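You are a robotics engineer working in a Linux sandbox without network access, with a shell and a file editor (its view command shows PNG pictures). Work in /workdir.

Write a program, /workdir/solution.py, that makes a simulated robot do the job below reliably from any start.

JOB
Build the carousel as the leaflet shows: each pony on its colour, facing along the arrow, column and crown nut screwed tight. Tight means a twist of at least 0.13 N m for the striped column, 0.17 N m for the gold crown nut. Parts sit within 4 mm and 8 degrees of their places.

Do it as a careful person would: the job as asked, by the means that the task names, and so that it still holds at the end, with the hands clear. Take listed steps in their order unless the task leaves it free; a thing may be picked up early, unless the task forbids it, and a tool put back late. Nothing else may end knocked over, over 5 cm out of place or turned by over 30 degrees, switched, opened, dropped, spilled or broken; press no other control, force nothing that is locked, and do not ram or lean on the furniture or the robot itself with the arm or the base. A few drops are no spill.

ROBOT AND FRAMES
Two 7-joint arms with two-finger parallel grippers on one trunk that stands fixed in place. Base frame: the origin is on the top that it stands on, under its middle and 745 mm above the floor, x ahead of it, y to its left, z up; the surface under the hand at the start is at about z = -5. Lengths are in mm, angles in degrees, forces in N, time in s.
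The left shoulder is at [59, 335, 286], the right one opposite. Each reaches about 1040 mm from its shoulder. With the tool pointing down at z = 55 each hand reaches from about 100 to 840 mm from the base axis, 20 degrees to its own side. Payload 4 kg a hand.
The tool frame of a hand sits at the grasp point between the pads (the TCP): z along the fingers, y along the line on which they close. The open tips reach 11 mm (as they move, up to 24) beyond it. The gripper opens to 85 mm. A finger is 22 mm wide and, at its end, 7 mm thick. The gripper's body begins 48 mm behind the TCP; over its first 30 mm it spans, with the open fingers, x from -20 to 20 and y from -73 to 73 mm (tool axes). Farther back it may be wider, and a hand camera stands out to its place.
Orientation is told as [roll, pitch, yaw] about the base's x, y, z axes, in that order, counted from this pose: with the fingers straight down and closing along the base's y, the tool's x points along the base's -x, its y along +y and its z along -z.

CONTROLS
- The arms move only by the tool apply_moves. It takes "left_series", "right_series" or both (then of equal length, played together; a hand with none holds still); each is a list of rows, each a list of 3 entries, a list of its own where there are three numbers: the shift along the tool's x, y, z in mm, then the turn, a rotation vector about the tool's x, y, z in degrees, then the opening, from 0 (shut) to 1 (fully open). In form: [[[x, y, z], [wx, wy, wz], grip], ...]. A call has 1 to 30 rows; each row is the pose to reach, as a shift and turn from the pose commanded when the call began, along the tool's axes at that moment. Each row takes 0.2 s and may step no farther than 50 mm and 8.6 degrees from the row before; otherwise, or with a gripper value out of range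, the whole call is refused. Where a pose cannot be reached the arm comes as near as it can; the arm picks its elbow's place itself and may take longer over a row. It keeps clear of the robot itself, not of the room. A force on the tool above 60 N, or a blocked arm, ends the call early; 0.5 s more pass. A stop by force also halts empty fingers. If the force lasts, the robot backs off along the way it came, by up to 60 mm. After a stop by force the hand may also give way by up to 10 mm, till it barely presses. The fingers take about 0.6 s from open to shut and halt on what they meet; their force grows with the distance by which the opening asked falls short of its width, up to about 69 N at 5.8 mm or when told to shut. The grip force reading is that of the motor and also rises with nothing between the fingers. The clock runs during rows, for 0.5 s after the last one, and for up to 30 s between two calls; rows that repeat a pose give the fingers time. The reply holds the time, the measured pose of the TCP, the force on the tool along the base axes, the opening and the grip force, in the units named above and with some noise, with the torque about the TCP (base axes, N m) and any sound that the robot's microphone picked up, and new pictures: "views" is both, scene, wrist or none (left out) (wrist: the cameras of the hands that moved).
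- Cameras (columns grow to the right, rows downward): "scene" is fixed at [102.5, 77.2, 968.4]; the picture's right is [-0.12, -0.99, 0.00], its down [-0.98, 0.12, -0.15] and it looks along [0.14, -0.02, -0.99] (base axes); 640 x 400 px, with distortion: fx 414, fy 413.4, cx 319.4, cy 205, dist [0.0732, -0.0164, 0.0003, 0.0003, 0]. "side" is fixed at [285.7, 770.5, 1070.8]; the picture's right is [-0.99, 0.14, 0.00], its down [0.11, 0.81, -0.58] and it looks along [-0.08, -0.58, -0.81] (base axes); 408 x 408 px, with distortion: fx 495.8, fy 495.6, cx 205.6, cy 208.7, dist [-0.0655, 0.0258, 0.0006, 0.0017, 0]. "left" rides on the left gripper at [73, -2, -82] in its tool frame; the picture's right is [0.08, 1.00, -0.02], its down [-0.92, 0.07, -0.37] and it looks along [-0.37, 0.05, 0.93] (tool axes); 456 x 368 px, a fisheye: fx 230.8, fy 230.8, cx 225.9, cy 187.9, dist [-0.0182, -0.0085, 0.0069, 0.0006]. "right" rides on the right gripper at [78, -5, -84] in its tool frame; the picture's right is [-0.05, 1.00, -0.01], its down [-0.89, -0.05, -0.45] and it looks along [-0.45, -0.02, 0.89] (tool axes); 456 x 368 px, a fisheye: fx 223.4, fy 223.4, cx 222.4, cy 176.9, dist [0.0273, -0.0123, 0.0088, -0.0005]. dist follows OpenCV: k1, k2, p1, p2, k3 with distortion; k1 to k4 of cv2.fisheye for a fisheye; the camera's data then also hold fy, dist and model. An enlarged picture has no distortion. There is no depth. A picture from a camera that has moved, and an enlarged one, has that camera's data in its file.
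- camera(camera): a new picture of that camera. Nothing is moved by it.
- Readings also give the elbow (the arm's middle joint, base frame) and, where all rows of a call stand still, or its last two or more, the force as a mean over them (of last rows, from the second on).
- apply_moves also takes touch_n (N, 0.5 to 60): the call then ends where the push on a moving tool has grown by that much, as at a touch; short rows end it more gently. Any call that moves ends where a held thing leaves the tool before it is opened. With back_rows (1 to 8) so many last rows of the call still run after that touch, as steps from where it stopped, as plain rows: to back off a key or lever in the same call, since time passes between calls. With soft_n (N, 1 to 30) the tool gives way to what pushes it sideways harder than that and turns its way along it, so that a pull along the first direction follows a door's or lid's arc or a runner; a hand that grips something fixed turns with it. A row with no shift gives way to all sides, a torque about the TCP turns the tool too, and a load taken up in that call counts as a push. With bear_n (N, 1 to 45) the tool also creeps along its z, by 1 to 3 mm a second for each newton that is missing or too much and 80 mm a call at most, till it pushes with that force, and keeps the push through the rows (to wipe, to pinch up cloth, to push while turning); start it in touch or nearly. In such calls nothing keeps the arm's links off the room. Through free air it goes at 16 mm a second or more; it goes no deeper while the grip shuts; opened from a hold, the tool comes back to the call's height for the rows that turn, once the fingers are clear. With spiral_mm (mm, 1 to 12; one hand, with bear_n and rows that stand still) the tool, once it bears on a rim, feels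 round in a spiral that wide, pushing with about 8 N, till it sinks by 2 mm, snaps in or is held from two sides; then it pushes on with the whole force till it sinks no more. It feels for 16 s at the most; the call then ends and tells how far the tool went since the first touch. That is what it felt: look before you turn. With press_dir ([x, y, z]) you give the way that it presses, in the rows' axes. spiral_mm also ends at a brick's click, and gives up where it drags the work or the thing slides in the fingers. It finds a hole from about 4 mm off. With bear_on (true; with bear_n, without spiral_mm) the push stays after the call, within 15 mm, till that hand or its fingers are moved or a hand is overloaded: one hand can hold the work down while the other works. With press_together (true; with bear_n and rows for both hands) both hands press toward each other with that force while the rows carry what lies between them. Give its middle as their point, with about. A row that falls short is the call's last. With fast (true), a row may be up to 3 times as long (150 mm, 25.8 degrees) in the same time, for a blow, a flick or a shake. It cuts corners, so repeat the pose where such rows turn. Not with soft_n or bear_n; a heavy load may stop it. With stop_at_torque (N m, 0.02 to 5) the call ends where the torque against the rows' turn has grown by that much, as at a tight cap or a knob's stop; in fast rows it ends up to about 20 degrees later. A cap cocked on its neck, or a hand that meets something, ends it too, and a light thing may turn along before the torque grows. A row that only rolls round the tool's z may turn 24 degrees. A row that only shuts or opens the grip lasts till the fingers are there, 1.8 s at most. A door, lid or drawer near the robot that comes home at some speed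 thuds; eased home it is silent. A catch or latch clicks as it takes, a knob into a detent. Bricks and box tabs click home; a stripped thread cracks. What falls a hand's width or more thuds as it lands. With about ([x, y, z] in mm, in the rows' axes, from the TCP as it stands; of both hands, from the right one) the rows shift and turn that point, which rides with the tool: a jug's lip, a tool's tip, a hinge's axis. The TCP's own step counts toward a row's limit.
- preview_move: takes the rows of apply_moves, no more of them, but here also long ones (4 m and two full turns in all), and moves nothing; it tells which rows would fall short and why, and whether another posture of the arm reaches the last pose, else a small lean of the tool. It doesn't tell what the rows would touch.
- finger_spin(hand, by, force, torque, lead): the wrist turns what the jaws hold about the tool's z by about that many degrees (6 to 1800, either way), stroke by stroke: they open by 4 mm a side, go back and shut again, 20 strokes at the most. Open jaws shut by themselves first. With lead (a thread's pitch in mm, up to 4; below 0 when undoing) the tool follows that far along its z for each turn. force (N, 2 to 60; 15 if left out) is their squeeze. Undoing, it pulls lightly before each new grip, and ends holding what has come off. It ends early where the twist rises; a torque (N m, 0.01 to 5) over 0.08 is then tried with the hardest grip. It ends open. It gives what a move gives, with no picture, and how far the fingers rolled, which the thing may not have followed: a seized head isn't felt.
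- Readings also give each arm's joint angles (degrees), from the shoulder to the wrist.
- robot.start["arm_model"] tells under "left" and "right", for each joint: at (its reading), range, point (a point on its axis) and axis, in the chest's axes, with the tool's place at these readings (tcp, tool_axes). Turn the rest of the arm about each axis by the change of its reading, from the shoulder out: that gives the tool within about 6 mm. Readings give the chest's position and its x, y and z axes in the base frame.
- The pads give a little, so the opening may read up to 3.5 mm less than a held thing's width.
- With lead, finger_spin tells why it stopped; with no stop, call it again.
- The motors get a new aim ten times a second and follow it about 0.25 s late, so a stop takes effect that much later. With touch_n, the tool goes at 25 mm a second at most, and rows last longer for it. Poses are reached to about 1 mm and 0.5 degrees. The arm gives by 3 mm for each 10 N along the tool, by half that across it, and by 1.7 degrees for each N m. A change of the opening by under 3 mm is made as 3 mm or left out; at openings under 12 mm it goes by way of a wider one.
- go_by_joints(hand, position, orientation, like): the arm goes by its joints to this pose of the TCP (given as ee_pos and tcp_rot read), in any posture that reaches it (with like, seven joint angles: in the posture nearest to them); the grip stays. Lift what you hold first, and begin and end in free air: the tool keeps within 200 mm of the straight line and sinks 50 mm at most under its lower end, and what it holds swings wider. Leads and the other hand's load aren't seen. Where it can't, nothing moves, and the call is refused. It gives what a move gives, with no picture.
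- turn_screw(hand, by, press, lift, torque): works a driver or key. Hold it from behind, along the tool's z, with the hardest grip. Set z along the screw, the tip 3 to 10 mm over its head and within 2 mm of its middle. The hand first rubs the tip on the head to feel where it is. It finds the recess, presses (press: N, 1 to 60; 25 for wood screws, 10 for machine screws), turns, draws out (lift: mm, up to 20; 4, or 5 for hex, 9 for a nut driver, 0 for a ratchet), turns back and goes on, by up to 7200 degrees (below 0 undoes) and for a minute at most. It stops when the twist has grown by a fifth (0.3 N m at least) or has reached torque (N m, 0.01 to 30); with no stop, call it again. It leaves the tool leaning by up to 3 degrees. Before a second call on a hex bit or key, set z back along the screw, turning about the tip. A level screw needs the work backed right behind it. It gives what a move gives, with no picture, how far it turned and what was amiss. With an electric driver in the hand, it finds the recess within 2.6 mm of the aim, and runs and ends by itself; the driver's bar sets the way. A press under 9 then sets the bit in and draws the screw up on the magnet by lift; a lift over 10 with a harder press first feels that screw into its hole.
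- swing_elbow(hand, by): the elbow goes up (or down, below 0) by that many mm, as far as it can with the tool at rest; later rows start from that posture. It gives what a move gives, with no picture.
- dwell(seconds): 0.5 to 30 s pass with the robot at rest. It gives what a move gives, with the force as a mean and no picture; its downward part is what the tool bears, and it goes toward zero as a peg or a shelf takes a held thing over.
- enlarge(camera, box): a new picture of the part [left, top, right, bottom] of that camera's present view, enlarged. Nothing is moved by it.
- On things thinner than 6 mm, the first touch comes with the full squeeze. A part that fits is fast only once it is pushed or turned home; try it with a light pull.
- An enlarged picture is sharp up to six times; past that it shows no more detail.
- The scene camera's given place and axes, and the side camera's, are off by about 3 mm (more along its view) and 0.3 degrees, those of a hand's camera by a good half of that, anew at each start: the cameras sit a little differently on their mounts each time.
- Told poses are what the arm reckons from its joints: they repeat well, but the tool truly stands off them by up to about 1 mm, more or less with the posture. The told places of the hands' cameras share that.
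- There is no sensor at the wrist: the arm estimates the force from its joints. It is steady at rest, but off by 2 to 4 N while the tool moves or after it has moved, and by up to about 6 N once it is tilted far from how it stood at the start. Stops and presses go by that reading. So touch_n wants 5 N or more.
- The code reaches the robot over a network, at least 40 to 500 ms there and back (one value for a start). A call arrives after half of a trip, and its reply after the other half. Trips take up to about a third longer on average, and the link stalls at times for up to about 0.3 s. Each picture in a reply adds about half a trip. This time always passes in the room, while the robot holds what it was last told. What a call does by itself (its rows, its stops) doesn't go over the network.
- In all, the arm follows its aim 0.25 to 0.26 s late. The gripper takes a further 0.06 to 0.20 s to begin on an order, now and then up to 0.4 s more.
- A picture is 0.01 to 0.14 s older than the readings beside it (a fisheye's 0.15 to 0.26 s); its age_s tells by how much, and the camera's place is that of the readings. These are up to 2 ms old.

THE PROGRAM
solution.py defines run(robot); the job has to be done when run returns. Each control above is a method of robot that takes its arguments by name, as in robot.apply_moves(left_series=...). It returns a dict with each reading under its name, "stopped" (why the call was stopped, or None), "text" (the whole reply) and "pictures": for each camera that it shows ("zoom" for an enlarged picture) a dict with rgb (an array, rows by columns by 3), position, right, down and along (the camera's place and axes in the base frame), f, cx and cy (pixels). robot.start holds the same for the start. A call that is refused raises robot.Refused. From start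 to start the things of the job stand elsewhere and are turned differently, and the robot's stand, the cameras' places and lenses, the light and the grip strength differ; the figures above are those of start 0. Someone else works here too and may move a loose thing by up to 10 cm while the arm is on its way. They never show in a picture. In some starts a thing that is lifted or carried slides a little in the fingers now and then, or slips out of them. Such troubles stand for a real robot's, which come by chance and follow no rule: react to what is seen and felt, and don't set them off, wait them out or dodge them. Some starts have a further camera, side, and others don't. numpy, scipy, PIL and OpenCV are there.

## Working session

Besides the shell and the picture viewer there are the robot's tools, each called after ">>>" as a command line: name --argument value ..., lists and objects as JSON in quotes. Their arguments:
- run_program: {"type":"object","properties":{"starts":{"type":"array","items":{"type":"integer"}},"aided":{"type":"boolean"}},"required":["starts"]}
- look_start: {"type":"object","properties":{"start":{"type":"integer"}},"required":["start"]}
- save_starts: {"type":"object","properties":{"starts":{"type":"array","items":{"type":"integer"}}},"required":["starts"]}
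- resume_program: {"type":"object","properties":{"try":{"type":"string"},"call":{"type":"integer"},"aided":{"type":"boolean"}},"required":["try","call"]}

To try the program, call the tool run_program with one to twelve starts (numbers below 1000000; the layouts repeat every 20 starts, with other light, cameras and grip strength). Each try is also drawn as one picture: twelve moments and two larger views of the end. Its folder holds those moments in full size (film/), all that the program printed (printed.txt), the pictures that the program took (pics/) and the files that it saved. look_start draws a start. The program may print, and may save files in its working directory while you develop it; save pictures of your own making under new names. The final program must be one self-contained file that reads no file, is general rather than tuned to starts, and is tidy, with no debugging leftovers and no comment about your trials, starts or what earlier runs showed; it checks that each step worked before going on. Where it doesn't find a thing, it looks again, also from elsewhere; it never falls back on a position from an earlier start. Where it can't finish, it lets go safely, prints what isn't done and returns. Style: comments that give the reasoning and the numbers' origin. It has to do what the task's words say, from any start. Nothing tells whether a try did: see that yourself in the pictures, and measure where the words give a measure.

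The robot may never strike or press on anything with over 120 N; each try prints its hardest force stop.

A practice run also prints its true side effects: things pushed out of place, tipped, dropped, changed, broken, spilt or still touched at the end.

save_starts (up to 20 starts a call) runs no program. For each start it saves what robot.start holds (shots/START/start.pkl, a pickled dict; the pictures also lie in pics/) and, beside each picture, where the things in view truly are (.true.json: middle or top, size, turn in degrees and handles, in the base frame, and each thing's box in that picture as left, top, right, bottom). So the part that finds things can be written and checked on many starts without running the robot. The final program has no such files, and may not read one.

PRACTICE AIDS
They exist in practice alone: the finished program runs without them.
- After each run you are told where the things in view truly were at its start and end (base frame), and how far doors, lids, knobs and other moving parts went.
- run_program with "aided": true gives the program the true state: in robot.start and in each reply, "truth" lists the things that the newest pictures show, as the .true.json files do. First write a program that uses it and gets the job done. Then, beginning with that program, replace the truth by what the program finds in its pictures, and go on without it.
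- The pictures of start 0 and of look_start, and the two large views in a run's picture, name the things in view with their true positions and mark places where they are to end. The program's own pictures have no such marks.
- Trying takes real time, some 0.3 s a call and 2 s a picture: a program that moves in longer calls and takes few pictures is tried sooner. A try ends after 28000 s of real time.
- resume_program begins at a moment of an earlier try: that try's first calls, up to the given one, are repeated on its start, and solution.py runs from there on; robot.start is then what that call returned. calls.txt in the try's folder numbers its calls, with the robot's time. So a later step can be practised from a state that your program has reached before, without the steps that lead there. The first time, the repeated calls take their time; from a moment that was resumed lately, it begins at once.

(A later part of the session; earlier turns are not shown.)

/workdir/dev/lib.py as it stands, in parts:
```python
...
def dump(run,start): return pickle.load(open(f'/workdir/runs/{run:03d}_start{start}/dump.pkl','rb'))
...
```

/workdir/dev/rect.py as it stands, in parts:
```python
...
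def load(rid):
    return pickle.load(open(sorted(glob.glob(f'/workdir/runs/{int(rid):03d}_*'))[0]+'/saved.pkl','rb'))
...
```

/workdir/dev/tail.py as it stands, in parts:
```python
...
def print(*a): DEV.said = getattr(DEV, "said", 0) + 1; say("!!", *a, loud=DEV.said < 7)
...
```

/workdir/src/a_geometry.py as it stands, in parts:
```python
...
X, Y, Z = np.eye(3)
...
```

```bash
cd /workdir; cat src/g_handling.py; cat dev/tail.py; cat dev/x_drop.py; cat dev/build.py
```

```text
# ---------------------------------------------------------------- handling

HOVER = 38.0    # from this far above its grip the hand's camera sees a part past the fingers
# Offsets at which a part is tried, a little closer together than twice the 0.6 mm of play in the narrowest fit.
PECKS = [(0, 0, 0)] + [point for ring in (1, 2, 3) for point in lathe([(1.1 * ring, 0)], np.arange(0, 360, 60 / ring))]


@dataclasses.dataclass
class Plan:
    arm: Arm
    grip: Grip
    hold: np.ndarray    # the tool in the part's frame
    seat: Seat


def stands(thing):
    return lean(thing.pose) < 30


def upper_side(thing):
    """The azimuth, about its own axis, that a lying part turns up."""
    return math.degrees(math.atan2(thing.pose[2, 1], thing.pose[2, 0]))


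def entry(grip, seat):
    """How far the hand brings a part in. Where the pads lie along its foot, it slides the rest of the way."""
    return min(seat.depth, 6) if grip.over and grip.height < 30 else seat.depth


class Handler(Bench):
    """Takes parts up and puts them down."""

    def goal(self, seat):
        return self.thing(seat.base).bear(seat.pose)

    # Choosing how.

    def holds(self, thing, rough):
        """The grips that suit a part as it stands or lies, each with the tool's pose in the part's frame."""
        kind = KINDS[thing.name]
        if stands(thing):
            holds = [(kind.top_grip, kind.top_grip.tool_pose(self.size, azimuth, tilt))
                     for tilt in kind.top_grip.tilts if rough or not tilt for azimuth in range(0, 360, 45 if tilt else 15)]
        else:
            holds, skyward = [], thing.pose[2, :3]
            for grip in kind.side_grips + (kind.rough_grips if rough else ()):
                point = frame(grip.point * self.size)
                holds += [(grip, point @ turn(skyward, swivel) @ inverse(point)
                           @ grip.tool_pose(self.size, upper_side(thing), tilt, spin))
                          for swivel, tilt, spin in itertools.product(grip.swivels, grip.tilts, (0, 180))]
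        return [(grip, hold) for grip, hold in holds    # the fingers must meet nothing else of the part
                if thing.clearance([self.arms[0].hand(thing.pose @ hold, grip.width + max(3, grip.gape - 8))], 1) > 0.2]

    def awkwardness(self, arm, grip, pose, name, limit=30):
        """What speaks against a tool pose and the way down to it: strained joints and little room (inf: no way)."""
        poses = [shift(z=rise) @ pose for rise in (1, 20, 45, 80)]
        cost = max(arm.chain.posture(pose)[1] for pose in poses[::3]) + (180 - lean(pose)) / 15
        opening, others = round(grip.width + grip.gape), self.others(name)
        for shape, least, ample in ((gripper_shape(opening, 4), 3, 15), (gripper_shape(opening, 0, 4), 0.5, 3)):
            gap = ample
            for pose in poses:
                if gap > least and cost < limit:
                    gap = Thing("hand", shape, pose).clearance(others, gap)
            cost += 2 * (ample / gap - 1) if gap > least else math.inf
        return cost + self.distrust(arm, poses[0]) if cost < limit else math.inf

    def takes(self, thing, rough=False):
        """The ways to take a part, the least awkward first."""
        return sorted(((self.awkwardness(arm, grip, thing.pose @ hold, thing.name) + 3 * (arm in self.parked), arm, grip, hold)
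                       for grip, hold in self.holds(thing, rough) for arm in self.arms), key=lambda take: take[0])

    def plan(self, thing, takes, seats):
        """The least awkward way to bring a part to one of the seats, or None."""
        best, least, known = None, 55, {}
        for (first, arm, grip, hold), seat in itertools.product(takes, seats):
            if first > least:
                break
            goal = self.goal(seat)
            cost = first + seat.toll + sum(np.divide(apart(thing.pose, goal), (100, 120)))
            eye = (goal @ hold @ arm.mount)[:3, 3]
            mouth = place(goal, lathe([(12, seat.depth + 2)], range(0, 360, 45)))
            cost += 30 * max(0, 0.8 - unit(eye - mouth.mean(0))[2])    # an error in height misleads a slanting look
            if cost < least and seat.base == "platform" and "column" in self.built:
                cost += 5 * self.thing("column").hides(eye, mouth).mean()
            worst = 0
            for angle in np.linspace(0, seat.sweep, 1 + math.ceil(abs(seat.sweep) / 30)):
                if cost + worst < least:
                    pose = shift(z=seat.depth - entry(grip, seat)) @ goal @ turn(Z, angle) @ hold
                    key = (arm, grip.width, *pose.round(1).flat)
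                    if key not in known:
                        known[key] = self.awkwardness(arm, grip, pose, thing.name, least - first)
                    worst = max(worst, known[key])
            if cost + worst < least:
                best, least = Plan(arm, grip, hold, seat), cost + worst
        return best

    def free_spots(self, thing, attitude=np.eye(4)):
        """Seats on the board's roomiest spots, for a part in this attitude."""
        low = thing.at(attitude).to_base(thing.shape.corners)[:, 2].min() / self.size[2]
        seats = [Seat("board", shift(x, y, -low) @ attitude) for x in range(-120, 301, 30) for y in range(-90, 91, 30)
                 if math.hypot(x - 150, y + 85) > thing.shape.radius + 20]
        others = self.others(thing.name, "board")

        def drawback(seat):    # a hand that points down gets no nearer to its shoulder than 250 mm
            goal = self.goal(seat)
            cramp = sum(max(0, 290 - np.linalg.norm(goal[:2, 3] - arm.chain.shoulder[:2])) for arm in self.arms)
            return cramp + apart(thing.pose, goal)[0] / 20 - thing.at(goal).clearance(others, 70)

        chosen = []
        for seat in sorted(seats, key=drawback):
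            if (len(chosen) < 6 and all(apart(seat.pose, other.pose)[0] > 50 for other in chosen)
                    and thing.at(self.goal(seat)).clearance(others, 8) >= 8):
                chosen.append(seat)
        return [seat.turned(yaw) for seat in chosen for yaw in range(0, 360, 30)]

    def rests(self, thing):
        """Seats where a part can wait, standing if it can."""
        if thing.name.endswith("pony"):
            seats = [Seat("board", stand @ turn(Z, yaw), 13.5) for stand in PONY_STANDS for yaw in (0, 180)]
            return [seat for seat in seats if thing.at(self.goal(seat)).clearance(self.others(thing.name, "board"), 5) >= 5]
        if thing.name == "pennant":
            return [Seat("board", upright((-220, 90, 0), yaw), 13.5) for yaw in range(0, 360, 30)]
        seats = self.free_spots(thing)
        if thing.name == "nut" and not stands(thing):    # it is squat, and rights itself from a lean of up to 40 degrees
            attitude = turn(np.cross(thing.pose[:3, 2], Z), lean(thing.pose) - 22) @ frame(axes=thing.pose[:3, :3])
            seats += [dataclasses.replace(seat, toll=4) for seat in self.free_spots(thing, attitude)]
        return seats

    def lay_bys(self, thing):
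        """Seats where a part can lie such that a hand can set it upright from there."""
        seats = self.free_spots(thing, frame(axes=thing.pose[:3, :3]))
        grip = KINDS[thing.name].side_grips[0]
        hold = grip.tool_pose(self.size, upper_side(thing), lean(thing.pose) - 35)
        for seat in seats:
            seat.toll = min(self.awkwardness(arm, grip, self.goal(seat) @ hold, thing.name) for arm in self.arms)
        return seats

    # Doing it.

    def sight(self, arm, thing, spread):
        """A part as the hand's camera sees it from where the hand is."""
        views, others = [arm.look(thing.surround(20))], self.others(thing.name)
        seen, match = best_fit([thing, *align([thing], views, grid(2.2, 6, 6, 0), others)], views, spread, others, reach=4)
        if match < LIKELY:
            raise Setback(f"the {thing.name} is not where it was")
        self.note(seen)
        return seen

    def close_on(self, arm, grip, thing):
        arm.set_fingers(0)
        if not arm.grips() or not -7 < arm.width - grip.width * self.size[0] < grip.gape / 2:
            raise Setback(f"the fingers missed the {thing.name}")
        # The pads bring the part to their middle and its axis parallel to them.
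        pose = inverse(arm.pose) @ thing.pose
        point = place(pose, grip.point * self.size)
        righting = turn(np.cross(Y, pose[:3, 2]), math.degrees(pose[1, 2]) * (abs(pose[1, 2]) < 0.3))
        arm.load = thing.at(frame(point * (1, 0, 1)) @ righting @ frame(-point) @ pose)
        del self.poses[thing.name]

    def grasp(self, plan, thing):
        arm, grip = plan.arm, plan.grip
        way = thing.pose[:3, 2] if stands(thing) else Z
        above = (thing.shape.high[2] - grip.height) * stands(thing)
        arm.set_fingers(grip.width + grip.gape)
        self.travel(arm, frame(max(HOVER, above + grip.bite + 15) * way) @ thing.pose @ plan.hold)
        thing = self.sight(arm, thing, [3, 3, 0.3, 1, 1, 3])
        pose = thing.pose @ plan.hold
        for height in (above + grip.bite + 15, 3):
            self.insist(arm.slide(frame(height * way) @ pose, 5, touch_n=TOUCH))
        if grip.over:    # a thin part is only held safely with the tips next to the floor
            if arm.slide(shift(z=-2) @ pose, 0.7, touch_n=TOUCH):
                arm.play([shift(z=0.3 * arm.force[2] + 0.5) @ arm.pose])
        else:
            self.insist(arm.slide(pose))
        self.close_on(arm, grip, thing)

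    def check_load(self, plan, views):
        """Measures how the load hangs in the fingers: it may have slid in them, or swung round."""
        arm = plan.arm
        load = arm.load.at(arm.pose @ arm.load.pose)
        about = frame(load.to_base(plan.grip.point), arm.pose[:3, :3])
        for rolls, pitches in (([0], [0]), (range(-15, 16, 5), range(-42, 43, 6))):
            guesses = [load.at(about @ turn(X, roll) @ turn(Y, pitch) @ inverse(about) @ load.pose)
                       for roll in rolls for pitch in pitches]
            guesses = [load, *align(guesses, views, grid(2, 4, 0, 3) @ arm.pose[:3, :3].T, count=5)]
            seen, match = best_fit(guesses, views, [1, 0.3, 1, 1 + max(rolls) / 5, 6, 6], (), about, 5, lead=0.12)
            if match > LIKELY:
                arm.load = seen.at(inverse(arm.pose) @ seen.pose)
                return seen
        return load

    def aim(self, plan, height, aside=0.0):
        """Brings the load that high over its seat's mouth, and measures both in one picture."""
        arm, seat = plan.arm, plan.seat
        rise = shift(z=seat.depth * self.size[2] + height)
        self.travel(arm, rise @ self.goal(seat) @ inverse(arm.load.pose) @ shift(x=-aside))
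        load, mouth = arm.load.at(arm.pose @ arm.load.pose), place(self.goal(seat), seat.depth * Z)
        views = [arm.look(np.vstack([mouth + block((-45, 45), (-45, 45), (-50 * bool(aside), 0))]
                                    + ([] if aside else [load.surround(10)])))]
        if not aside:
            load = self.check_load(plan, views)
        if seat.depth and (aside or load.name != "canopy"):
            base, others = self.thing(seat.base), self.others(seat.base, "board") + [load]
            base, match = best_fit([base, *align([base], views, grid(2.5, 6, 6, 0), others)], views, FLAT, others, frame(mouth), 5)
            if match > 0.3:
                self.note(base)
            elif len(base.outline(views[0], 1, others)[0]) > 80:    # else too little of it shows, and touch must tell
                raise Setback(f"the {seat.base} is not where it was")

    def put(self, plan):
        """Carries the load to its seat and lets it down till it is borne."""
        arm, seat, name = plan.arm, plan.seat, plan.arm.load.name
        self.insist(arm.slide(shift(z=25) @ arm.pose, 6))
        if name == "canopy":    # it hides all that is under it
            self.aim(plan, 20, 105)
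        for _ in range(3):
            before = self.goal(seat) @ inverse(arm.load.pose)
            self.aim(plan, 18)
            if seat.sweep == STROKE and lean(plan.hold @ arm.load.pose) > 8:
                raise Setback(f"the {name} hangs too crooked to be screwed in")
            if max(apart(before, self.goal(seat) @ inverse(arm.load.pose))) < 3:
                break
        home = self.goal(seat) @ inverse(arm.load.pose)
        if not (self.start_thread if seat.sweep == STROKE else self.lower)(plan, home):
            raise Setback(f"the {name} does not go down")

    def peck(self, arm, aim, level):
        """Lets the load down from above a level till it is borne; tells how far above the aim that is."""
        if arm.pose[2, 3] < aim[2, 3] + level + 6:
            arm.slide(shift(z=aim[2, 3] + level + 5 - arm.pose[2, 3]) @ arm.pose)
        if not (arm.settle(shift(z=level + 3) @ aim) or arm.slide(shift(z=-14) @ aim, 1, touch_n=TOUCH)):
            raise Setback(f"nothing bears the {arm.load.name}")
        return arm.pose[2, 3] - aim[2, 3]

    def lower(self, plan, home):
        """Pecks for the seat's mouth in rings round the aim, and afresh at a step inside it."""
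        way, depth = entry(plan.grip, plan.seat), plan.seat.depth
        offsets, level = list(PECKS), depth * self.size[2]
        clear = level
        while offsets:
            aim = frame(offsets.pop(0)) @ home
            height = self.peck(plan.arm, aim, clear)
            if height < (depth - way + min(way / 2, 4) if way else 10):
                return True
            if height < level - 5:
                home, level, offsets = aim, height, list(PECKS)
            elif height > level + 8:
                break
            clear = height
        return False

    def start_thread(self, plan, home):
        """A thread's mouth is too shallow to be told from its rim by sight, so the pecks are compared."""
        queue, felt = list(range(len(PECKS))), {}
        while queue:
            number = queue.pop(0)
            felt[number] = self.peck(plan.arm, frame(PECKS[number]) @ home, min(felt.values(), default=0) + plan.seat.depth)
            rim = max(felt.values())
            if felt[number] < rim - 2:
                return felt[number] > rim - 7
            queue = [earlier for earlier in felt if felt[earlier] < rim - 2][:1] + queue
        return False

    def put_aside(self, plan, origin):
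        """Gets rid of the load without dropping it: at a rest, where it came from, or else on what is under it."""
        arm, board = plan.arm, self.thing("board")
        back = Seat("board", frame(board.to_own(origin[:3, 3]), board.pose[:3, :3].T @ origin[:3, :3]), toll=10)
        for _ in range(3):
            thing = arm.load.at(arm.pose @ arm.load.pose)
            rest = self.plan(thing, [(0, arm, plan.grip, inverse(arm.load.pose))], self.rests(thing) + [back])
            if rest and arm.grips():
                try:
                    return self.put(rest)
                except Setback:
                    self.mishaps.append((arm, arm.pose))
        if arm.grips():
            arm.slide(shift(z=-arm.pose[2, 3]) @ arm.pose, 5, touch_n=TOUCH)

    def release(self, arm, grip):
        self.poses[arm.load.name], arm.load = arm.pose @ arm.load.pose, None
        arm.relax()
        arm.set_fingers(grip.width + grip.gape)

    def withdraw(self, plan):
        """Empties the hand, whatever has happened, and draws it back."""
        arm = plan.arm
        if arm.load:
            self.release(arm, plan.grip)
        arm.set_fingers(plan.grip.width + plan.grip.gape)
        arm.slide(arm.pose @ shift(z=-60), 15)


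# ===================================================== development tail
import pickle, time, base64, zlib, sys, traceback
np.set_printoptions(precision=1, suppress=True, linewidth=220)
class DEV:
    calls = 0; clock = 0; truth = {}; when = {}; shots = 0; job = None; depth = 0; saved = {}; log = open("log.txt", "w"); last = None; cpu = time.process_time()
def say(*a, loud=False):
    text = f"[{DEV.calls:4d} {DEV.clock:6.1f}] " + " " * DEV.depth + " ".join(f"{x:.2f}" if isinstance(x, float) else str(x) for x in a)
    DEV.log.write(text + "\n"); DEV.log.flush()
    if loud: sys.stdout.write(text + "\n")
def print(*a): DEV.said = getattr(DEV, "said", 0) + 1; say("!!", *a, loud=DEV.said < 7)
def ptxt(p): return f"{p[:3, 3]} yaw {heading(p):.1f} lean {lean(p):.1f}"
KEY = {"nut": "crown nut", "board": "work board", "platform": "carousel platform", "column": "striped column", "canopy": "striped canopy", "pennant": "blue pennant"}
def take_truth(r):
    for t in r.get("truth") or []:
        DEV.truth[t["name"]] = t; DEV.when[t["name"]] = DEV.calls
def vs_truth(th):
    k = KEY.get(th.name, th.name.replace(" pony", " carousel pony"))
    for n, t in DEV.truth.items():
        if k in n:
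            return f"| err {th.middle - t['centre']} yaw {wrap(heading(th.pose) - t['yaw']):.0f} tilt {t['tilt']} age {DEV.calls - DEV.when[n]}"
    return ""
class Proxy:
    def __init__(self, robot):
        self._r = robot; self.start = robot.start; self.Refused = robot.Refused; take_truth(robot.start)
    def __getattr__(self, name):
        f = getattr(self._r, name)
        def g(**kw):
            DEV.calls += 1
            try: r = f(**kw)
            except self.Refused as e:
                DEV.calls -= 1; say("REFUSED", name, str(e)[:150], {k: np.round(v) for k, v in kw.items() if k in ("position", "orientation", "like")}, "hand" in kw and np.round(DEV.last[kw["hand"] + "_joint angles"])); raise
            DEV.last = r
            DEV.clock = r.get("clock", DEV.clock); take_truth(r)
            if r.get("stopped"): say("stopped:", r["stopped"][:110])
            for k in r:
                if k not in self.start and r[k] and not any(w in k for w in ("truth", "mean force", "joints allow", "stopped", "stops so far")): say("EXTRA", k, r[k])
            for line in r.get("text", "").splitlines():
                if any(w in line for w in ("sound", "heard", "thud", "crack", "click")): say("SOUND", line[:200])
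            if "bear_n" in kw:
                sd = "left" if "left_series" in kw else "right"
                say("bear_n", kw["bear_n"], round(kw[sd + "_series"][-1][1][2]), r[sd + "_ee_pos"], r[sd + "_wrist_force"], "q7", r[sd + "_joint angles"][6], "T", r[sd + "_ft_torque"][2])
            return r
        return g
def overlay(view, th, text, others):
    k = 400 / max(view.rgb.shape[:2]) * 1.5
    im = cv2.resize(np.clip(view.rgb[:, :, ::-1], 0, 255).astype(np.uint8), None, fx=k, fy=k, interpolation=cv2.INTER_CUBIC)
    P, N, col, _ = th.outline(view, 1.5, others)
    if len(P):
        w = max(0.3, 0.7 * view.grain(P.mean(0))); off, ev = edges_across(view, P, N, col, 3 * w + 1); E = (ev * np.exp(-0.5 * (off / w)**2)).max(1)
        for (u, v), e in zip((view.pixels(P) + 0.5) * k - 0.5, E):
            cv2.circle(im, (int(u * 8), int(v * 8)), 10, (255, 255, 0) if e > 0.5 else (0, 0, 255), -1, cv2.LINE_AA, 3)
    cv2.putText(im, text, (3, 20), 0, 0.7, (0, 255, 255), 2)
    return im
_fit = fit
def fit(thing, views, spread, others=(), *a, **kw):
    out, match = _fit(thing, views, spread, others, *a, **kw)
    f = sys._getframe(1)
    while f.f_code.co_name in ("<genexpr>", "<listcomp>", "refine", "best_fit"): f = f.f_back
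    who = f.f_code.co_name
    if who not in ("match_at",) and kw.get("reach") != 8:
        DEV.shots += 1
        say(f"fit#{DEV.shots} {who} {thing.name} m={match:.2f} moved {out.middle - thing.middle}", ptxt(out.pose), vs_truth(out))
        for i, v in enumerate(views[:2] if thing.name != "board" or who != "measure" else []):
            cv2.imwrite(f"f{DEV.shots:03d}_{i}.jpg", overlay(v, out, f"{DEV.shots} {who} {thing.name} {match:.2f}", others))
    return out, match
def traced(cls, name, before=None, after=None):
    f = getattr(cls, name)
    def g(self, *a, **kw):
        if before: say(name, before(self, *a, **kw))
        DEV.depth += 1
        try: r = f(self, *a, **kw)
        finally: DEV.depth -= 1
        if after: say(name, "->", after(self, r, *a, **kw))
        return r
    setattr(cls, name, g)
_View = View.__init__
def _vinit(self, picture, offset=(0, 0, 0), hands=()):
    _View(self, picture, offset, hands)
    arm = next((a for a in DEV.job.arms if hands and np.allclose(a.pose, hands[0].pose)), None)
    DEV.saved[DEV.calls] = dict(picture, rgb=cv2.imencode(".jpg", picture["rgb"], [1, 96])[1], offset=offset, tool=arm and arm.pose, width=arm and arm.width,
                                truth=DEV.last.get("truth"), state=state_of(DEV.job), side=arm and arm.side)
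View.__init__ = _vinit
def state_of(job):
    return dict(poses={k: v.copy() for k, v in job.poses.items()}, size=job.size.copy(), built=list(job.built), tight=set(job.tight), parked=[a.side for a in job.parked],
                arms={a.side: (a.mount_error, a.mount_match, a.opening, a.load and (a.load.name, a.load.pose)) for a in job.arms}, calls=DEV.calls)
traced(Arm, "swing", after=lambda s, r, g, j: f"{s.side} {ptxt(s.pose)} q {s.joints.round()} like {j.round()}")
traced(Arm, "set_fingers", after=lambda s, r, o: f"{s.side} {o:.1f} reads {s.width} gf {DEV.last.get(s.side + '_gripper_force')}")
traced(Arm, "calibrate", after=lambda s, r: f"{s.side} {s.mount_error} {s.mount_match:.2f}")
_slide = Arm.slide
def _sl(s, goal, stride=25.0, **o):
    r = _slide(s, goal, stride, **o)
    if o and (stride < 25 or r or "bear_n" in o): say("slide", o, "left", goal[:3, 3] - s.pose[:3, 3], ptxt(s.pose), "F", s.force, f"T {s.twists[-1]:.2f} w {s.width}")
    return r
Arm.slide = _sl
traced(Bench, "spot", after=lambda s, r, name, views, *a, **k: f"{name} m={r[1]:.2f} " + (ptxt(r[0].pose) + vs_truth(r[0]) if r[0] else ""))
traced(Bench, "measure", lambda s, g: g.name, lambda s, r, g: f"{r} size {np.array2string(s.size, precision=3)}")
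traced(Handler, "plan", after=lambda s, r, th, seats, *a: r and f"{r.arm.side} h{r.grip.height} tool {ptxt(th.pose @ r.hold)} to {r.seat.base} tool {ptxt(s.goal(r.seat) @ r.hold)} cpu {time.process_time() - DEV.cpu:.0f}")
for _n in ("grasp", "put", "release", "withdraw"): traced(Handler, _n, lambda *a: "")
traced(Job, "screw", lambda *a: "", lambda s, r, *a: s.tight)
traced(Job, "misfit", after=lambda s, r, th: f"{th.name} {ptxt(r)}")
STATES = {}
def _adv(s, name):
    STATES[DEV.calls] = state_of(s)
    if name == STOP_AT: raise KeyboardInterrupt
    DEV.tries = getattr(DEV, "tries", []) + [name]
    if DEV.tries.count(name) > MAX_TRIES: raise KeyboardInterrupt
    return name
traced(Job, "advance", _adv); traced(Job, "set_upright", lambda s, name: STATES.update({DEV.calls: state_of(s)}))
_init = Job.__init__
def _jinit(self, robot):
    DEV.job = self
    if RESUME:
        st, start = pickle.loads(zlib.decompress(base64.b64decode(RESUME)))
        pics = {c: robot.camera(camera=c)["pictures"][c] for c in ("scene", "left", "right")}
        robot.start = {**start, **robot.start, "pictures": pics}
    _init(self, robot)
    STATES["start"] = {k: v for k, v in robot.start.items() if k not in ("pictures", "truth")}
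    if RESUME:
        self.poses, self.size, self.built, self.tight = st["poses"], st["size"], st["built"], st["tight"]; DEV.calls += st["calls"]
        for a in self.arms:
            a.mount_error, a.mount_match, a.opening, _ = st["arms"][a.side]
            if a.side in st["parked"]: self.parked.add(a)
        self.survey = lambda: None
        for n in self.built: SEATS.pop(n, None)
Job.__init__ = _jinit
_run = run
def run(robot):
    try:
        _run(Proxy(robot))
    except KeyboardInterrupt:
        say("halted", loud=True)
    except Exception:
        say(traceback.format_exc()[-900:], loud=True)
    say("built", len(DEV.job.built) - 1, "tries", len(getattr(DEV, "tries", [])), f"cpu {time.process_time() - DEV.cpu:.0f} pics {len(DEV.saved)}", loud=True)
    pickle.dump(dict(views=DEV.saved, states=STATES), open("dump.pkl", "wb"))

# test of the recovery code: the program itself lets parts go on their way
_rng = np.random.default_rng(); _names = ["column", "teal pony", "purple pony", "pink pony", "yellow pony", "canopy", "canopy", "nut", "pennant"]
DROPS = set(_rng.choice(_names, 2, replace=False))
_travel = Bench.travel
def _tr(s, arm, goal):
    if arm.load and arm.load.name in DROPS and (arm.load.name != "nut" or "canopy" in s.built):
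        DROPS.discard(arm.load.name); share = _rng.uniform(0, 1)
        mid = frame(between(arm.pose, goal, share)[:3, 3], arm.pose[:3, :3]); mid[2, 3] = max(arm.pose[2, 3], goal[2, 3])
        while s.room(arm, mid, 15) < 15: mid[2, 3] += 15
        _travel(s, arm, mid); say("TESTDROP", arm.load.name, share, loud=True)
        for w in (arm.width + 5, 0):
            r = s.robot.apply_moves(**{arm.side + "_series": [[[0, 0, 0], [0, 0, 0], w / 85]] * 3})
        arm.play([arm.pose])
    _travel(s, arm, goal)
Bench.travel = _tr
# build.py [final] [stop=NAME] [tries=N] [resume=RUNDIR:CALL] [extra=FILE]
import sys,glob,pickle,zlib,base64
o=dict(a.partition('=')[::2] for a in sys.argv[1:])
s=''.join(open(f).read() for f in sorted(glob.glob('/workdir/src/*.py')))
if 'final' not in o:
    res=None
    if 'resume' in o:
        d,c=o['resume'].split(':'); S=pickle.load(open(f'/workdir/runs/{d}/dump.pkl','rb'))['states']
        res=base64.b64encode(zlib.compress(pickle.dumps((S[int(c)],S['start'])))).decode()
    s+=f"\nSTOP_AT={o.get('stop')!r}; MAX_TRIES={o.get('tries',99)}; RESUME={res!r}\n"+open('/workdir/dev/tail.py').read()
    if 'extra' in o: s+=open(o['extra']).read()
compile(s,'solution.py','exec'); open('/workdir/solution.py','w').write(s); print(len(s.splitlines()),'lines')
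```

```bash
cd /workdir; cat tmp/q2b.py; python3 tmp/q2b.py 2>&1 | cut -c1-330 | head -60
```

```text
import re,glob,numpy as np
np.set_printoptions(precision=2,suppress=True,linewidth=200)
alld=[]
for f in sorted(glob.glob('runs/017_start*/log.txt')):
    cur=None;S=[]
    for l in open(f):
        if re.search(r'\] +screw $',l): cur=[];S.append(cur)
        m=re.search(r'bear_n (\d+) (-?\d+) \[(.*?)\] \[(.*?)\] q7 (\S+) T (\S+)',l)
        if m and cur is not None: cur.append((int(m[1]),int(m[2]),float(m[6]),eval(m[3])[2]))
    for c in S:
        c=np.array(c)
        if len(c)<20 or len(c)>400: continue
        big=c[c[:,1]>=8]; med=np.median(big[:,2]); d=big[:-2,2]-med; alld.append(d)
        print(f[9:-8],len(c),'sd %.3f max %.2f ac %.2f'%(d.std(),d.max(),np.corrcoef(d[1:],d[:-1])[0,1]),'n1',int((c[:,1]==1).sum()),'end',' '.join(('*' if x[1]>1 else '')+'%.0f'%(100*(x[2]-med)) for x in c[-14:]))
d=np.concatenate(alld);print(len(d),[(t,(d>t).mean().round(4),(d<-t).mean().round(4)) for t in (.1,.15,.2,.25)])
start1 61 sd 0.048 max 0.10 ac 0.30 n1 12 end *10 *11 10 14 13 14 12 13 14 18 21 27 24 23
start1 145 sd 0.055 max 0.14 ac 0.46 n1 76 end 20 21 19 19 27 24 19 20 20 *38 32 27 22 27
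start18 56 sd 0.050 max 0.10 ac 0.18 n1 16 end *7 *14 15 15 14 16 18 11 10 33 55 61 66 55
start19 153 sd 0.067 max 0.17 ac 0.10 n1 84 end 11 10 10 8 2 3 0 -9 *9 *47 53 60 69 60
start3 49 sd 0.051 max 0.08 ac 0.10 n1 8 end *-1 *2 *-4 *-6 *11 5 0 2 4 *38 37 31 37 41
start3 49 sd 0.059 max 0.12 ac -0.05 n1 8 end *5 *4 *-2 *-4 *-3 *13 11 12 17 23 24 30 29 27
start4 62 sd 0.058 max 0.12 ac -0.10 n1 28 end 1 -1 *3 *10 11 -6 -2 -3 *6 *26 21 22 18 27
start5 108 sd 0.070 max 0.14 ac -0.12 n1 40 end 18 10 20 11 9 17 15 11 16 13 38 38 37 48
start5 106 sd 0.081 max 0.23 ac -0.07 n1 36 end *-6 *1 *7 *-3 *-1 *-21 *-6 *-1 *5 *46 56 38 43 50
start6 93 sd 0.057 max 0.12 ac -0.13 n1 16 end *-5 *3 *-3 *9 *0 *-4 *6 *9 *10 *30 62 51 49 51
start8 88 sd 0.056 max 0.14 ac 0.42 n1 12 end *6 *12 13 12 8 4 6 6 6 27 41 37 41 40
612 [(0.1, np.float64(0.0441), np.float64(0.0376)), (0.15, np.float64(0.0049), np.float64(0.0082)), (0.2, np.float64(0.0016), np.float64(0.0016)), (0.25, np.float64(0.0), np.float64(0.0))]
```

```bash
cd /workdir; ls runs | tr '\n' ' ' | cut -c1-1500; echo; ls runs/017_start1 | grep -v jpg; grep -l finger_spin runs/*/calls.txt; tail -5 runs/017_start1/calls.txt
```

```text
002_start0 003_start0 004_start0 005_start0 006_start0 007_start0 008_start0 009_start0 010_start1 010_start14 010_start15 010_start19 010_start2 010_start4 010_start5 010_start9 011_start0 012_start0 012_start1 012_start2 013_start0 013_start1 013_start2 013_start3 013_start4 013_start5 014_start1 015_start15 015_start18 016_start1 016_start11 016_start12 016_start13 016_start15 016_start18 016_start19 016_start3 016_start4 016_start5 016_start6 016_start7 017_start1 017_start18 017_start19 017_start3 017_start4 017_start5 017_start6 017_start8 

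calls.txt
dump.pkl
film
film.png
log.txt
pics
printed.txt
solution.py
runs/005_start0/calls.txt
runs/006_start0/calls.txt
runs/007_start0/calls.txt
runs/008_start0/calls.txt
1579 3148.5 s dwell
1580 3148.8 s enlarge
1581 3153.7 s go_by_joints
1582 3155.0 s dwell
1583 3155.2 s enlarge
```

```bash
cd /workdir; for r in 005 006 007 008; do echo == $r; grep -i -n "spin\|rolled\|twist" runs/${r}_start0/printed.txt | cut -c1-420 | head -8; done
```

```text
== 005
13:spin |  | None | {'fingers rolled': 720.0, 'strokes': 6}
17:spin |  | it turns too hard, or the strokes slip, at about 0.23 N m | {'fingers rolled': 501.0, 'strokes': 10}
21:spin |  | None | {'fingers rolled': 720.0, 'strokes': 6}
46:fingers rolled: 720.0
== 006
== 007
== 008
1:spin |  | None | {'fingers rolled': 577.0, 'strokes': 11}
```

```bash
cd /workdir; grep -n "screw" runs/017_start1/log.txt | head; awk '/screw $/{n++} n==2' runs/017_start1/log.txt | grep -E "bear_n|set_fingers|screw" | sed -n 45,175p | sed -E 's/ +/ /g; s/bear_n //' | cut -c1-110
```

```text
199:[ 150  267.5]  screw 
276:[ 236  388.2]  screw -> set()
601:[ 496  891.9]  screw 
789:[ 718 1173.6]  screw -> {'column'}
[ 554 983.2] 10 8 [358.8, 80.0, 176.2] [1.3, 1.1, 6.9] q7 -131.60 T -0.09
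[ 557 986.7] set_fingers -> right 43.0 reads 42.8 gf 0.1
[ 560 993.0] set_fingers -> right 0.0 reads 25.7 gf 32.7
[ 561 994.0] 10 8 [359.5, 77.8, 176.2] [4.5, 0.9, 7.4] q7 25.70 T -0.06
[ 562 995.0] 10 8 [359.3, 77.8, 176.0] [4.0, -0.4, 10.1] q7 18.40 T -0.05
[ 565 998.1] set_fingers -> right 43.0 reads 43.7 gf 0.1
[ 568 1003.4] set_fingers -> right 0.0 reads 25.1 gf 32.8
[ 569 1004.4] 10 8 [359.6, 78.0, 178.9] [1.8, -2.3, 9.5] q7 25.90 T 0.00
[ 570 1005.4] 10 8 [359.4, 78.0, 178.7] [0.5, -1.8, 9.7] q7 19.00 T -0.06
[ 571 1006.4] 10 8 [359.2, 78.0, 178.6] [3.5, -1.8, 8.9] q7 11.70 T -0.05
[ 572 1007.4] 10 8 [359.1, 78.1, 178.4] [3.1, -2.2, 8.6] q7 4.60 T 0.00
[ 573 1008.3] 10 8 [359.1, 77.9, 178.4] [1.6, -3.0, 9.5] q7 -2.30 T -0.03
[ 574 1009.2] 10 8 [359.0, 77.9, 178.2] [2.8, -1.9, 10.2] q7 -9.20 T 0.07
[ 575 1010.2] 10 1 [359.1, 78.0, 178.1] [0.6, -1.5, 10.0] q7 -9.90 T 0.07
[ 576 1011.2] 10 1 [359.1, 78.0, 178.0] [1.1, -1.5, 9.5] q7 -10.80 T 0.04
[ 577 1012.2] 10 1 [359.1, 78.0, 177.9] [0.9, -1.3, 9.5] q7 -11.70 T 0.04
[ 578 1013.1] 10 1 [359.1, 78.1, 177.9] [1.0, -2.1, 10.0] q7 -12.40 T 0.04
[ 579 1014.1] 6 1 [359.0, 78.3, 177.8] [1.0, -1.7, 5.3] q7 -13.30 T 0.00
[ 580 1015.0] 6 1 [359.0, 78.3, 177.8] [1.8, -0.5, 6.7] q7 -14.20 T 0.01
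[ 581 1015.9] 6 1 [359.0, 78.4, 177.8] [1.4, -0.9, 5.3] q7 -15.10 T -0.01
[ 582 1016.9] 6 1 [359.0, 78.4, 177.8] [1.2, -1.3, 5.5] q7 -15.90 T -0.02
[ 583 1017.8] 10 8 [358.9, 78.6, 177.6] [-0.4, -2.7, 10.5] q7 -22.90 T -0.04
[ 584 1018.8] 10 8 [358.9, 78.5, 177.4] [3.1, 0.0, 7.4] q7 -29.60 T -0.04
[ 585 1019.7] 10 8 [358.8, 78.4, 177.2] [1.2, -0.1, 10.0] q7 -36.80 T -0.04
[ 586 1020.7] 10 8 [358.7, 78.5, 177.1] [1.6, 0.4, 8.7] q7 -43.60 T 0.00
[ 587 1021.7] 10 8 [358.6, 78.6, 176.9] [2.8, -1.0, 9.7] q7 -50.10 T 0.00
[ 588 1022.7] 10 8 [358.5, 78.9, 176.1] [1.9, -1.4, 8.2] q7 -57.00 T 0.05
[ 589 1023.7] 10 8 [358.8, 79.0, 174.6] [2.3, 0.4, 5.6] q7 -63.90 T 0.05
[ 592 1026.8] set_fingers -> right 43.0 reads 43.7 gf 0.0
[ 595 1032.9] set_fingers -> right 0.0 reads 26.0 gf 32.7
[ 596 1034.0] 10 8 [358.7, 79.3, 178.1] [3.7, 0.4, 6.3] q7 27.70 T 0.01
[ 597 1035.0] 10 8 [359.0, 79.6, 176.7] [4.5, -0.7, 7.8] q7 20.70 T 0.07
[ 598 1036.0] 10 1 [358.9, 79.7, 176.6] [4.6, -0.6, 8.6] q7 19.80 T 0.02
[ 599 1036.9] 10 1 [359.0, 79.7, 176.3] [4.4, -1.1, 9.3] q7 18.90 T -0.01
[ 600 1037.9] 10 1 [358.6, 80.0, 176.3] [4.3, -0.4, 9.9] q7 18.20 T -0.05
[ 601 1038.9] 10 1 [358.5, 80.1, 176.0] [3.6, -0.7, 9.7] q7 17.00 T -0.06
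[ 602 1039.9] 10 8 [358.6, 79.7, 174.4] [3.7, 0.8, 6.5] q7 10.20 T 0.02
[ 605 1043.1] set_fingers -> right 43.0 reads 43.7 gf 0.0
[ 608 1048.7] set_fingers -> right 0.0 reads 26.0 gf 32.6
[ 609 1049.7] 10 8 [358.7, 81.7, 176.8] [1.0, -1.3, 5.1] q7 28.60 T 0.00
[ 610 1050.6] 10 8 [358.4, 81.9, 175.6] [3.3, 1.0, 8.9] q7 21.60 T 0.05
[ 611 1051.6] 10 8 [358.6, 81.9, 174.6] [3.3, 0.9, 6.0] q7 14.50 T 0.04
[ 613 1054.0] set_fingers -> right 43.0 reads 43.7 gf 0.0
[ 616 1059.5] set_fingers -> right 0.0 reads 26.0 gf 32.3
[ 617 1060.5] 10 8 [358.6, 82.3, 176.9] [2.2, -0.1, 6.1] q7 29.10 T -0.03
[ 618 1061.5] 10 8 [358.6, 82.4, 175.6] [4.1, 0.5, 6.2] q7 22.10 T 0.08
[ 619 1062.4] 10 1 [358.7, 82.4, 175.4] [3.4, -0.2, 9.8] q7 21.30 T 0.05
[ 620 1063.4] 10 1 [358.7, 82.5, 175.1] [3.4, -1.3, 9.0] q7 20.60 T 0.07
[ 621 1064.3] 10 1 [358.9, 82.6, 175.0] [3.3, -0.5, 9.4] q7 19.40 T 0.07
[ 622 1065.3] 10 1 [358.9, 82.7, 174.7] [3.0, -1.6, 9.2] q7 18.30 T 0.09
[ 623 1066.3] 6 1 [359.0, 82.6, 174.6] [3.8, -1.0, 5.2] q7 17.90 T 0.10
[ 624 1067.3] 6 1 [358.8, 82.8, 174.2] [3.6, -1.4, 7.5] q7 16.70 T 0.06
[ 625 1068.2] 6 1 [358.8, 82.8, 174.0] [2.7, -0.5, 5.8] q7 16.00 T 0.05
[ 626 1069.2] 6 1 [358.8, 82.9, 173.9] [2.1, -0.2, 5.5] q7 15.10 T 0.05
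[ 627 1070.2] 14 1 [359.0, 82.8, 173.6] [2.4, -1.8, 11.2] q7 14.10 T -0.02
[ 628 1071.2] 14 1 [359.0, 83.0, 173.1] [3.2, -1.7, 13.4] q7 13.30 T 0.05
[ 629 1072.1] 14 1 [359.1, 83.0, 172.9] [3.3, -1.3, 13.2] q7 12.50 T 0.11
[ 630 1073.1] 14 1 [359.1, 83.0, 172.9] [3.4, -1.4, 13.3] q7 11.70 T 0.10
[ 631 1074.1] 8 1 [359.2, 82.8, 172.8] [4.2, 0.7, 9.9] q7 10.60 T 0.15
[ 632 1075.0] 8 1 [359.3, 82.7, 172.8] [4.0, 0.5, 6.9] q7 9.90 T 0.16
[ 633 1076.0] 8 1 [359.3, 82.8, 172.8] [3.1, 0.1, 7.3] q7 9.20 T 0.16
[ 634 1077.0] 8 1 [359.4, 82.8, 172.8] [2.9, -0.8, 8.8] q7 8.20 T 0.17
[ 635 1077.9] 20 1 [359.4, 82.9, 172.8] [2.2, -1.5, 16.2] q7 7.40 T 0.08
[ 636 1078.8] 20 1 [359.4, 82.9, 172.8] [3.3, -0.8, 19.6] q7 6.40 T 0.11
[ 637 1079.8] 20 1 [359.6, 83.1, 172.7] [1.7, -2.4, 19.8] q7 5.80 T 0.10
[ 638 1080.8] 20 1 [359.5, 82.9, 172.7] [3.0, -0.7, 20.0] q7 5.10 T 0.12
[ 639 1081.7] 5 1 [359.6, 82.9, 172.8] [3.9, -0.3, 11.4] q7 4.10 T 0.10
[ 640 1082.7] 5 1 [359.6, 82.8, 172.8] [5.3, -0.3, 5.9] q7 3.20 T 0.18
[ 641 1083.7] 5 1 [359.6, 82.7, 172.8] [3.9, 0.0, 5.5] q7 2.50 T 0.14
[ 642 1084.6] 5 1 [359.6, 82.7, 172.8] [4.8, 0.8, 5.5] q7 1.60 T 0.17
[ 644 1087.2] set_fingers -> right 43.0 reads 43.1 gf 0.0
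[ 647 1092.6] set_fingers -> right 0.0 reads 25.7 gf 32.7
[ 648 1093.6] 10 8 [358.2, 82.6, 175.0] [2.7, -1.2, 4.1] q7 30.40 T -0.02
[ 649 1094.8] 10 8 [358.7, 82.9, 173.8] [3.0, -1.0, 7.7] q7 23.30 T -0.06
[ 651 1097.1] set_fingers -> right 43.0 reads 43.7 gf 0.0
[ 654 1102.4] set_fingers -> right 0.0 reads 25.7 gf 33.0
[ 655 1103.5] 10 8 [359.0, 83.8, 176.9] [1.6, -2.6, 5.6] q7 31.00 T 0.06
[ 656 1104.5] 10 8 [359.2, 84.1, 175.6] [1.8, -0.5, 6.3] q7 23.80 T -0.07
[ 657 1105.5] 10 8 [359.7, 84.2, 174.3] [2.5, -0.5, 7.5] q7 16.80 T 0.01
[ 659 1107.6] set_fingers -> right 43.0 reads 43.1 gf 0.0
[ 662 1113.1] set_fingers -> right 0.0 reads 25.7 gf 32.9
[ 663 1114.0] 10 8 [359.4, 85.4, 176.7] [2.4, -2.4, 5.5] q7 31.40 T 0.10
[ 664 1115.0] 10 1 [359.2, 85.5, 176.5] [3.1, -0.4, 8.7] q7 30.30 T 0.06
[ 665 1116.0] 10 1 [359.4, 85.6, 176.2] [3.7, -1.3, 7.5] q7 29.40 T 0.06
[ 666 1117.0] 10 1 [359.5, 85.5, 176.1] [2.6, -1.5, 9.5] q7 28.40 T 0.07
[ 667 1117.9] 10 1 [359.5, 85.6, 175.8] [1.8, -1.1, 9.0] q7 27.50 T 0.02
[ 668 1118.9] 6 1 [359.6, 85.6, 175.6] [2.6, -0.5, 7.2] q7 26.60 T -0.02
[ 669 1119.8] 6 1 [359.6, 85.6, 175.6] [1.7, -0.2, 5.2] q7 26.00 T 0.00
[ 670 1120.8] 6 1 [359.6, 85.8, 175.3] [2.5, -0.5, 6.4] q7 24.80 T -0.08
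[ 671 1121.8] 6 1 [359.6, 85.8, 175.2] [2.7, -0.5, 5.4] q7 23.90 T -0.04
[ 672 1122.7] 10 8 [359.9, 86.0, 173.8] [2.5, -0.3, 5.6] q7 17.10 T 0.05
[ 675 1125.9] set_fingers -> right 43.0 reads 43.7 gf 0.1
[ 678 1131.5] set_fingers -> right 0.0 reads 25.7 gf 32.9
[ 679 1132.4] 10 8 [360.4, 86.8, 177.0] [2.5, 0.4, 5.6] q7 32.40 T 0.08
[ 680 1133.4] 10 1 [360.6, 86.8, 176.7] [2.6, 0.0, 8.3] q7 31.20 T 0.03
[ 681 1134.4] 10 1 [360.6, 86.8, 176.5] [1.5, -0.1, 8.6] q7 30.40 T 0.08
[ 682 1135.4] 10 1 [360.7, 86.9, 176.3] [2.6, 0.3, 8.6] q7 29.50 T 0.01
[ 683 1136.3] 10 1 [360.8, 87.0, 175.9] [3.1, 1.2, 8.8] q7 28.60 T 0.02
[ 684 1137.3] 10 8 [360.9, 87.1, 174.1] [3.3, -0.7, 6.8] q7 21.60 T 0.11
[ 685 1138.3] 10 1 [361.1, 87.1, 173.9] [4.3, -0.8, 7.9] q7 20.70 T 0.12
[ 686 1139.2] 10 1 [361.0, 87.3, 173.6] [3.8, -1.1, 9.6] q7 19.70 T 0.07
[ 687 1140.1] 10 1 [361.5, 87.3, 173.3] [2.1, 0.2, 9.4] q7 19.00 T 0.07
[ 688 1141.1] 10 1 [361.4, 87.5, 173.0] [3.3, 0.1, 9.0] q7 17.90 T 0.07
[ 689 1142.2] 6 1 [361.4, 87.5, 172.9] [4.3, -0.5, 6.4] q7 17.20 T 0.07
[ 690 1143.2] 6 1 [361.4, 87.4, 172.9] [3.7, -0.5, 7.1] q7 16.40 T 0.17
[ 691 1144.2] 6 1 [361.4, 87.5, 172.8] [4.2, 0.6, 6.5] q7 15.60 T 0.17
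[ 692 1145.1] 6 1 [361.4, 87.3, 172.8] [5.8, 1.5, 6.5] q7 14.70 T 0.13
[ 693 1146.0] 14 1 [361.5, 87.6, 172.8] [3.0, -0.3, 10.1] q7 13.90 T 0.16
[ 694 1147.0] 14 1 [361.5, 87.4, 172.8] [3.0, -0.9, 13.4] q7 13.00 T 0.24
[ 695 1148.0] 14 1 [361.5, 87.4, 172.8] [3.1, -0.7, 13.7] q7 12.10 T 0.17
[ 696 1149.0] 14 1 [361.6, 87.4, 172.8] [3.0, -2.1, 13.8] q7 11.40 T 0.19
[ 697 1149.9] 8 1 [361.6, 87.2, 172.8] [4.4, 0.4, 10.1] q7 10.30 T 0.19
[ 698 1150.9] 8 1 [361.7, 87.3, 172.8] [4.0, -1.7, 7.8] q7 9.60 T 0.17
[ 699 1151.9] 8 1 [361.8, 87.3, 172.8] [4.4, -0.4, 8.1] q7 8.90 T 0.20
[ 700 1152.8] 8 1 [361.9, 87.3, 172.8] [3.2, -0.7, 7.9] q7 8.00 T 0.16
[ 701 1153.8] 20 1 [361.8, 87.3, 172.6] [2.7, -0.5, 14.7] q7 7.00 T 0.17
[ 702 1154.7] 20 1 [361.9, 87.3, 172.6] [3.5, -2.4, 19.1] q7 6.20 T 0.15
[ 703 1155.7] 20 1 [361.9, 87.3, 172.6] [3.5, -2.5, 19.8] q7 5.40 T 0.15
[ 704 1156.7] 20 1 [362.0, 87.3, 172.5] [3.4, -1.9, 20.0] q7 4.60 T 0.23
[ 705 1157.6] 5 1 [362.0, 87.0, 172.6] [4.2, 1.5, 8.7] q7 3.70 T 0.20
[ 706 1158.6] 5 1 [362.3, 86.9, 172.6] [3.3, -0.2, 8.3] q7 2.90 T 0.15
[ 707 1159.6] 5 1 [362.1, 86.9, 172.6] [5.8, -0.5, 7.9] q7 2.00 T 0.16
[ 708 1160.5] 5 1 [362.2, 86.8, 172.6] [5.3, -0.5, 6.5] q7 1.30 T 0.16
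[ 710 1162.9] set_fingers -> right 43.0 reads 43.1 gf 0.1
[ 713 1168.9] set_fingers -> right 0.0 reads 25.1 gf 32.7
[ 714 1169.9] 10 8 [363.9, 87.2, 177.7] [3.6, 0.0, 3.8] q7 35.00 T 0.34
[ 715 1170.8] 10 1 [363.7, 87.4, 177.5] [2.5, -0.9, 6.8] q7 33.60 T 0.28
[ 716 1171.8] 10 1 [363.8, 87.4, 177.2] [4.1, 0.0, 8.9] q7 32.80 T 0.23
[ 717 1172.7] 10 1 [363.9, 87.8, 176.9] [3.1, -0.9, 9.3] q7 32.20 T 0.18
[ 718 1173.6] 10 1 [363.8, 87.6, 176.5] [3.9, 1.2, 9.1] q7 31.10 T 0.23
[ 718 1173.6] screw -> {'column'}
```

```bash
cd /workdir; awk '/screw $/{n++} n==2' runs/017_start1/log.txt | grep -E "bear_n" | sed -n 1,40p | sed -E 's/ +/ /g; s/bear_n //' | awk '{printf "%s/%s z%s T%s | ", $4,$5,$8,$NF}'; echo; python3 - <<'E'
import pickle
d=pickle.load(open('runs/017_start1/dump.pkl','rb'))['views']
k=[c for c in d if 700<c<740][0]
for t in d[k]['truth']: print(t)
E
cat > solution.py <<'E'
import numpy as np
def run(robot):
    last=[robot.start]
    def mv(rows, **kw):
        last[0]=robot.apply_moves(right_series=rows, **kw); return last[0]
    def truth(tag):
        r=robot.camera(camera='right')
        print(tag, ' | '.join(f"{t['name'][-8:]} {t['yaw']} {t['centre']}" for t in r['truth'] if any(w in t['name'] for w in ('nut','platform','column','canopy'))))
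    truth('start')
    OPEN=43/85
    def back(deg):
        n=int(deg//20)+1
        dz=last[0]['right_ee_pos'][2]-178.5
        mv([[[0,0,dz],[0,0,-deg*(k+1)/n],OPEN] for k in range(n)])
    for press in (0,2,3.5,5,7,0):
        f=last[0]['right_wrist_force'][2]
        mv([[[0,0,-0.3*max(f,0)],[0,0,0],0]])
        mv([[[0,0,0],[0,0,0],OPEN]])
        back(48)
        B=[mv([[[0,0,0],[0,0,4],OPEN]])['right_ft_torque'][2] for k in range(12)]
        fb=last[0]['right_wrist_force']
        back(48)
        mv([[[0,0,0],[0,0,0],0]])
        T=[];Z=[];F=[]
        for k in range(12):
            r=mv([[[0,0,0],[0,0,4],0]], **({'bear_n':press} if press else {}))
            T.append(r['right_ft_torque'][2]);Z.append(r['right_ee_pos'][2]);F.append(r['right_wrist_force'][2])
        print('press',press,'base %.3f'%np.mean(B),B,fb); print('   T %.3f'%np.mean(T[2:]),T); print('   z',Z); print('   F',F, 'w',r['right_grip_width'],r['right_gripper_force'],r['right_joint angles'][6])
        truth('   ')
    r=robot.finger_spin(hand='right',by=120,force=60,torque=0.3,lead=2.4)
    print(r['text'][:300], r['stopped']); truth('spin')
E
```

```text
6/43 z184.4] T-0.08 | 6/43 z184.1] T-0.05 | 6/43 z183.8] T-0.15 | 6/43 z183.5] T-0.03 | 6/43 z183.4] T-0.05 | 6/43 z181.9] T-0.07 | 6/43 z181.5] T-0.04 | 6/43 z181.1] T-0.12 | 6/43 z180.8] T-0.07 | 6/43 z180.5] T0.02 | 6/43 z181.9] T-0.05 | 6/43 z181.5] T-0.01 | 6/43 z181.2] T-0.09 | 6/43 z180.5] T-0.03 | 6/43 z180.3] T-0.04 | 6/43 z177.3] T-0.06 | 6/43 z179.6] T0.01 | 10/8 z179.5] T-0.01 | 10/8 z179.3] T-0.02 | 10/8 z179.1] T-0.03 | 10/8 z179.2] T-0.04 | 10/8 z178.9] T-0.10 | 10/8 z178.3] T-0.06 | 10/8 z178.2] T-0.08 | 10/8 z178.0] T-0.11 | 10/8 z177.9] T-0.12 | 10/8 z177.7] T-0.11 | 10/8 z177.5] T-0.06 | 10/8 z177.3] T-0.05 | 10/8 z177.2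] T-0.08 | 10/8 z177.0] T-0.08 | 10/8 z176.8] T-0.09 | 10/8 z176.6] T-0.07 | 10/8 z176.5] T-0.02 | 10/8 z176.4] T-0.08 | 10/8 z176.2] T-0.09 | 10/8 z176.2] T-0.06 | 10/8 z176.0] T-0.05 | 10/8 z178.9] T0.00 | 10/8 z178.7] T-0.06 | 
{'name': 'pink carousel pony', 'centre': [316.0, 85.0, 58.0], 'size': [55.0, 11.0, 100.0], 'yaw': -91.0, 'tilt': 2, 'foot_top_z': [7.0, 109.0]}
{'name': 'teal carousel pony', 'centre': [366.0, 37.0, 58.0], 'size': [55.0, 11.0, 100.0], 'yaw': -1.0, 'tilt': 2, 'foot_top_z': [7.0, 109.0]}
{'name': 'purple carousel pony', 'centre': [414.0, 87.0, 58.0], 'size': [55.0, 11.0, 100.0], 'yaw': 89.0, 'tilt': 2, 'foot_top_z': [7.0, 109.0]}
{'name': 'yellow carousel pony', 'centre': [364.0, 135.0, 58.0], 'size': [55.0, 11.0, 100.0], 'yaw': 179.0, 'tilt': 2, 'foot_top_z': [7.0, 109.0]}
{'name': 'striped canopy', 'centre': [365.0, 86.0, 126.0], 'size': [147.0, 147.0, 46.0], 'yaw': -160.0, 'tilt': 0, 'foot_top_z': [103.0, 149.0]}
{'name': 'blue pennant', 'centre': [282.0, 316.0, 3.0], 'size': [33.0, 11.0, 61.0], 'yaw': -9.0, 'tilt': 81, 'foot_top_z': [-9.0, 15.0]}
{'name': 'striped column', 'centre': [365.0, 86.0, 92.0], 'size': [28.0, 28.0, 133.0], 'yaw': -35.0, 'tilt': 0, 'foot_top_z': [25.0, 159.0]}
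{'name': 'gold crown nut', 'centre': [365.0, 86.0, 166.0], 'size': [25.0, 25.0, 33.0], 'yaw': -142.0, 'tilt': 0, 'foot_top_z': [149.0, 182.0]}
{'name': 'carousel platform', 'centre': [365.0, 86.0, 20.0], 'size': [148.0, 148.0, 35.0], 'yaw': -91.0, 'tilt': 0, 'foot_top_z': [2.0, 37.0]}
{'name': 'green work board', 'centre': [355.0, 16.0, 6.0], 'size': [612.0, 260.0, 19.0], 'yaw': -79.0, 'tilt': 0, 'foot_top_z': [-4.0, 16.0]}
{'name': 'carousel leaflet', 'centre': [630.0, 6.0, 129.0], 'size': [420.0, 193.0, 265.0], 'yaw': -79.0, 'tilt': 0, 'foot_top_z': [-4.0, 262.0]}
```

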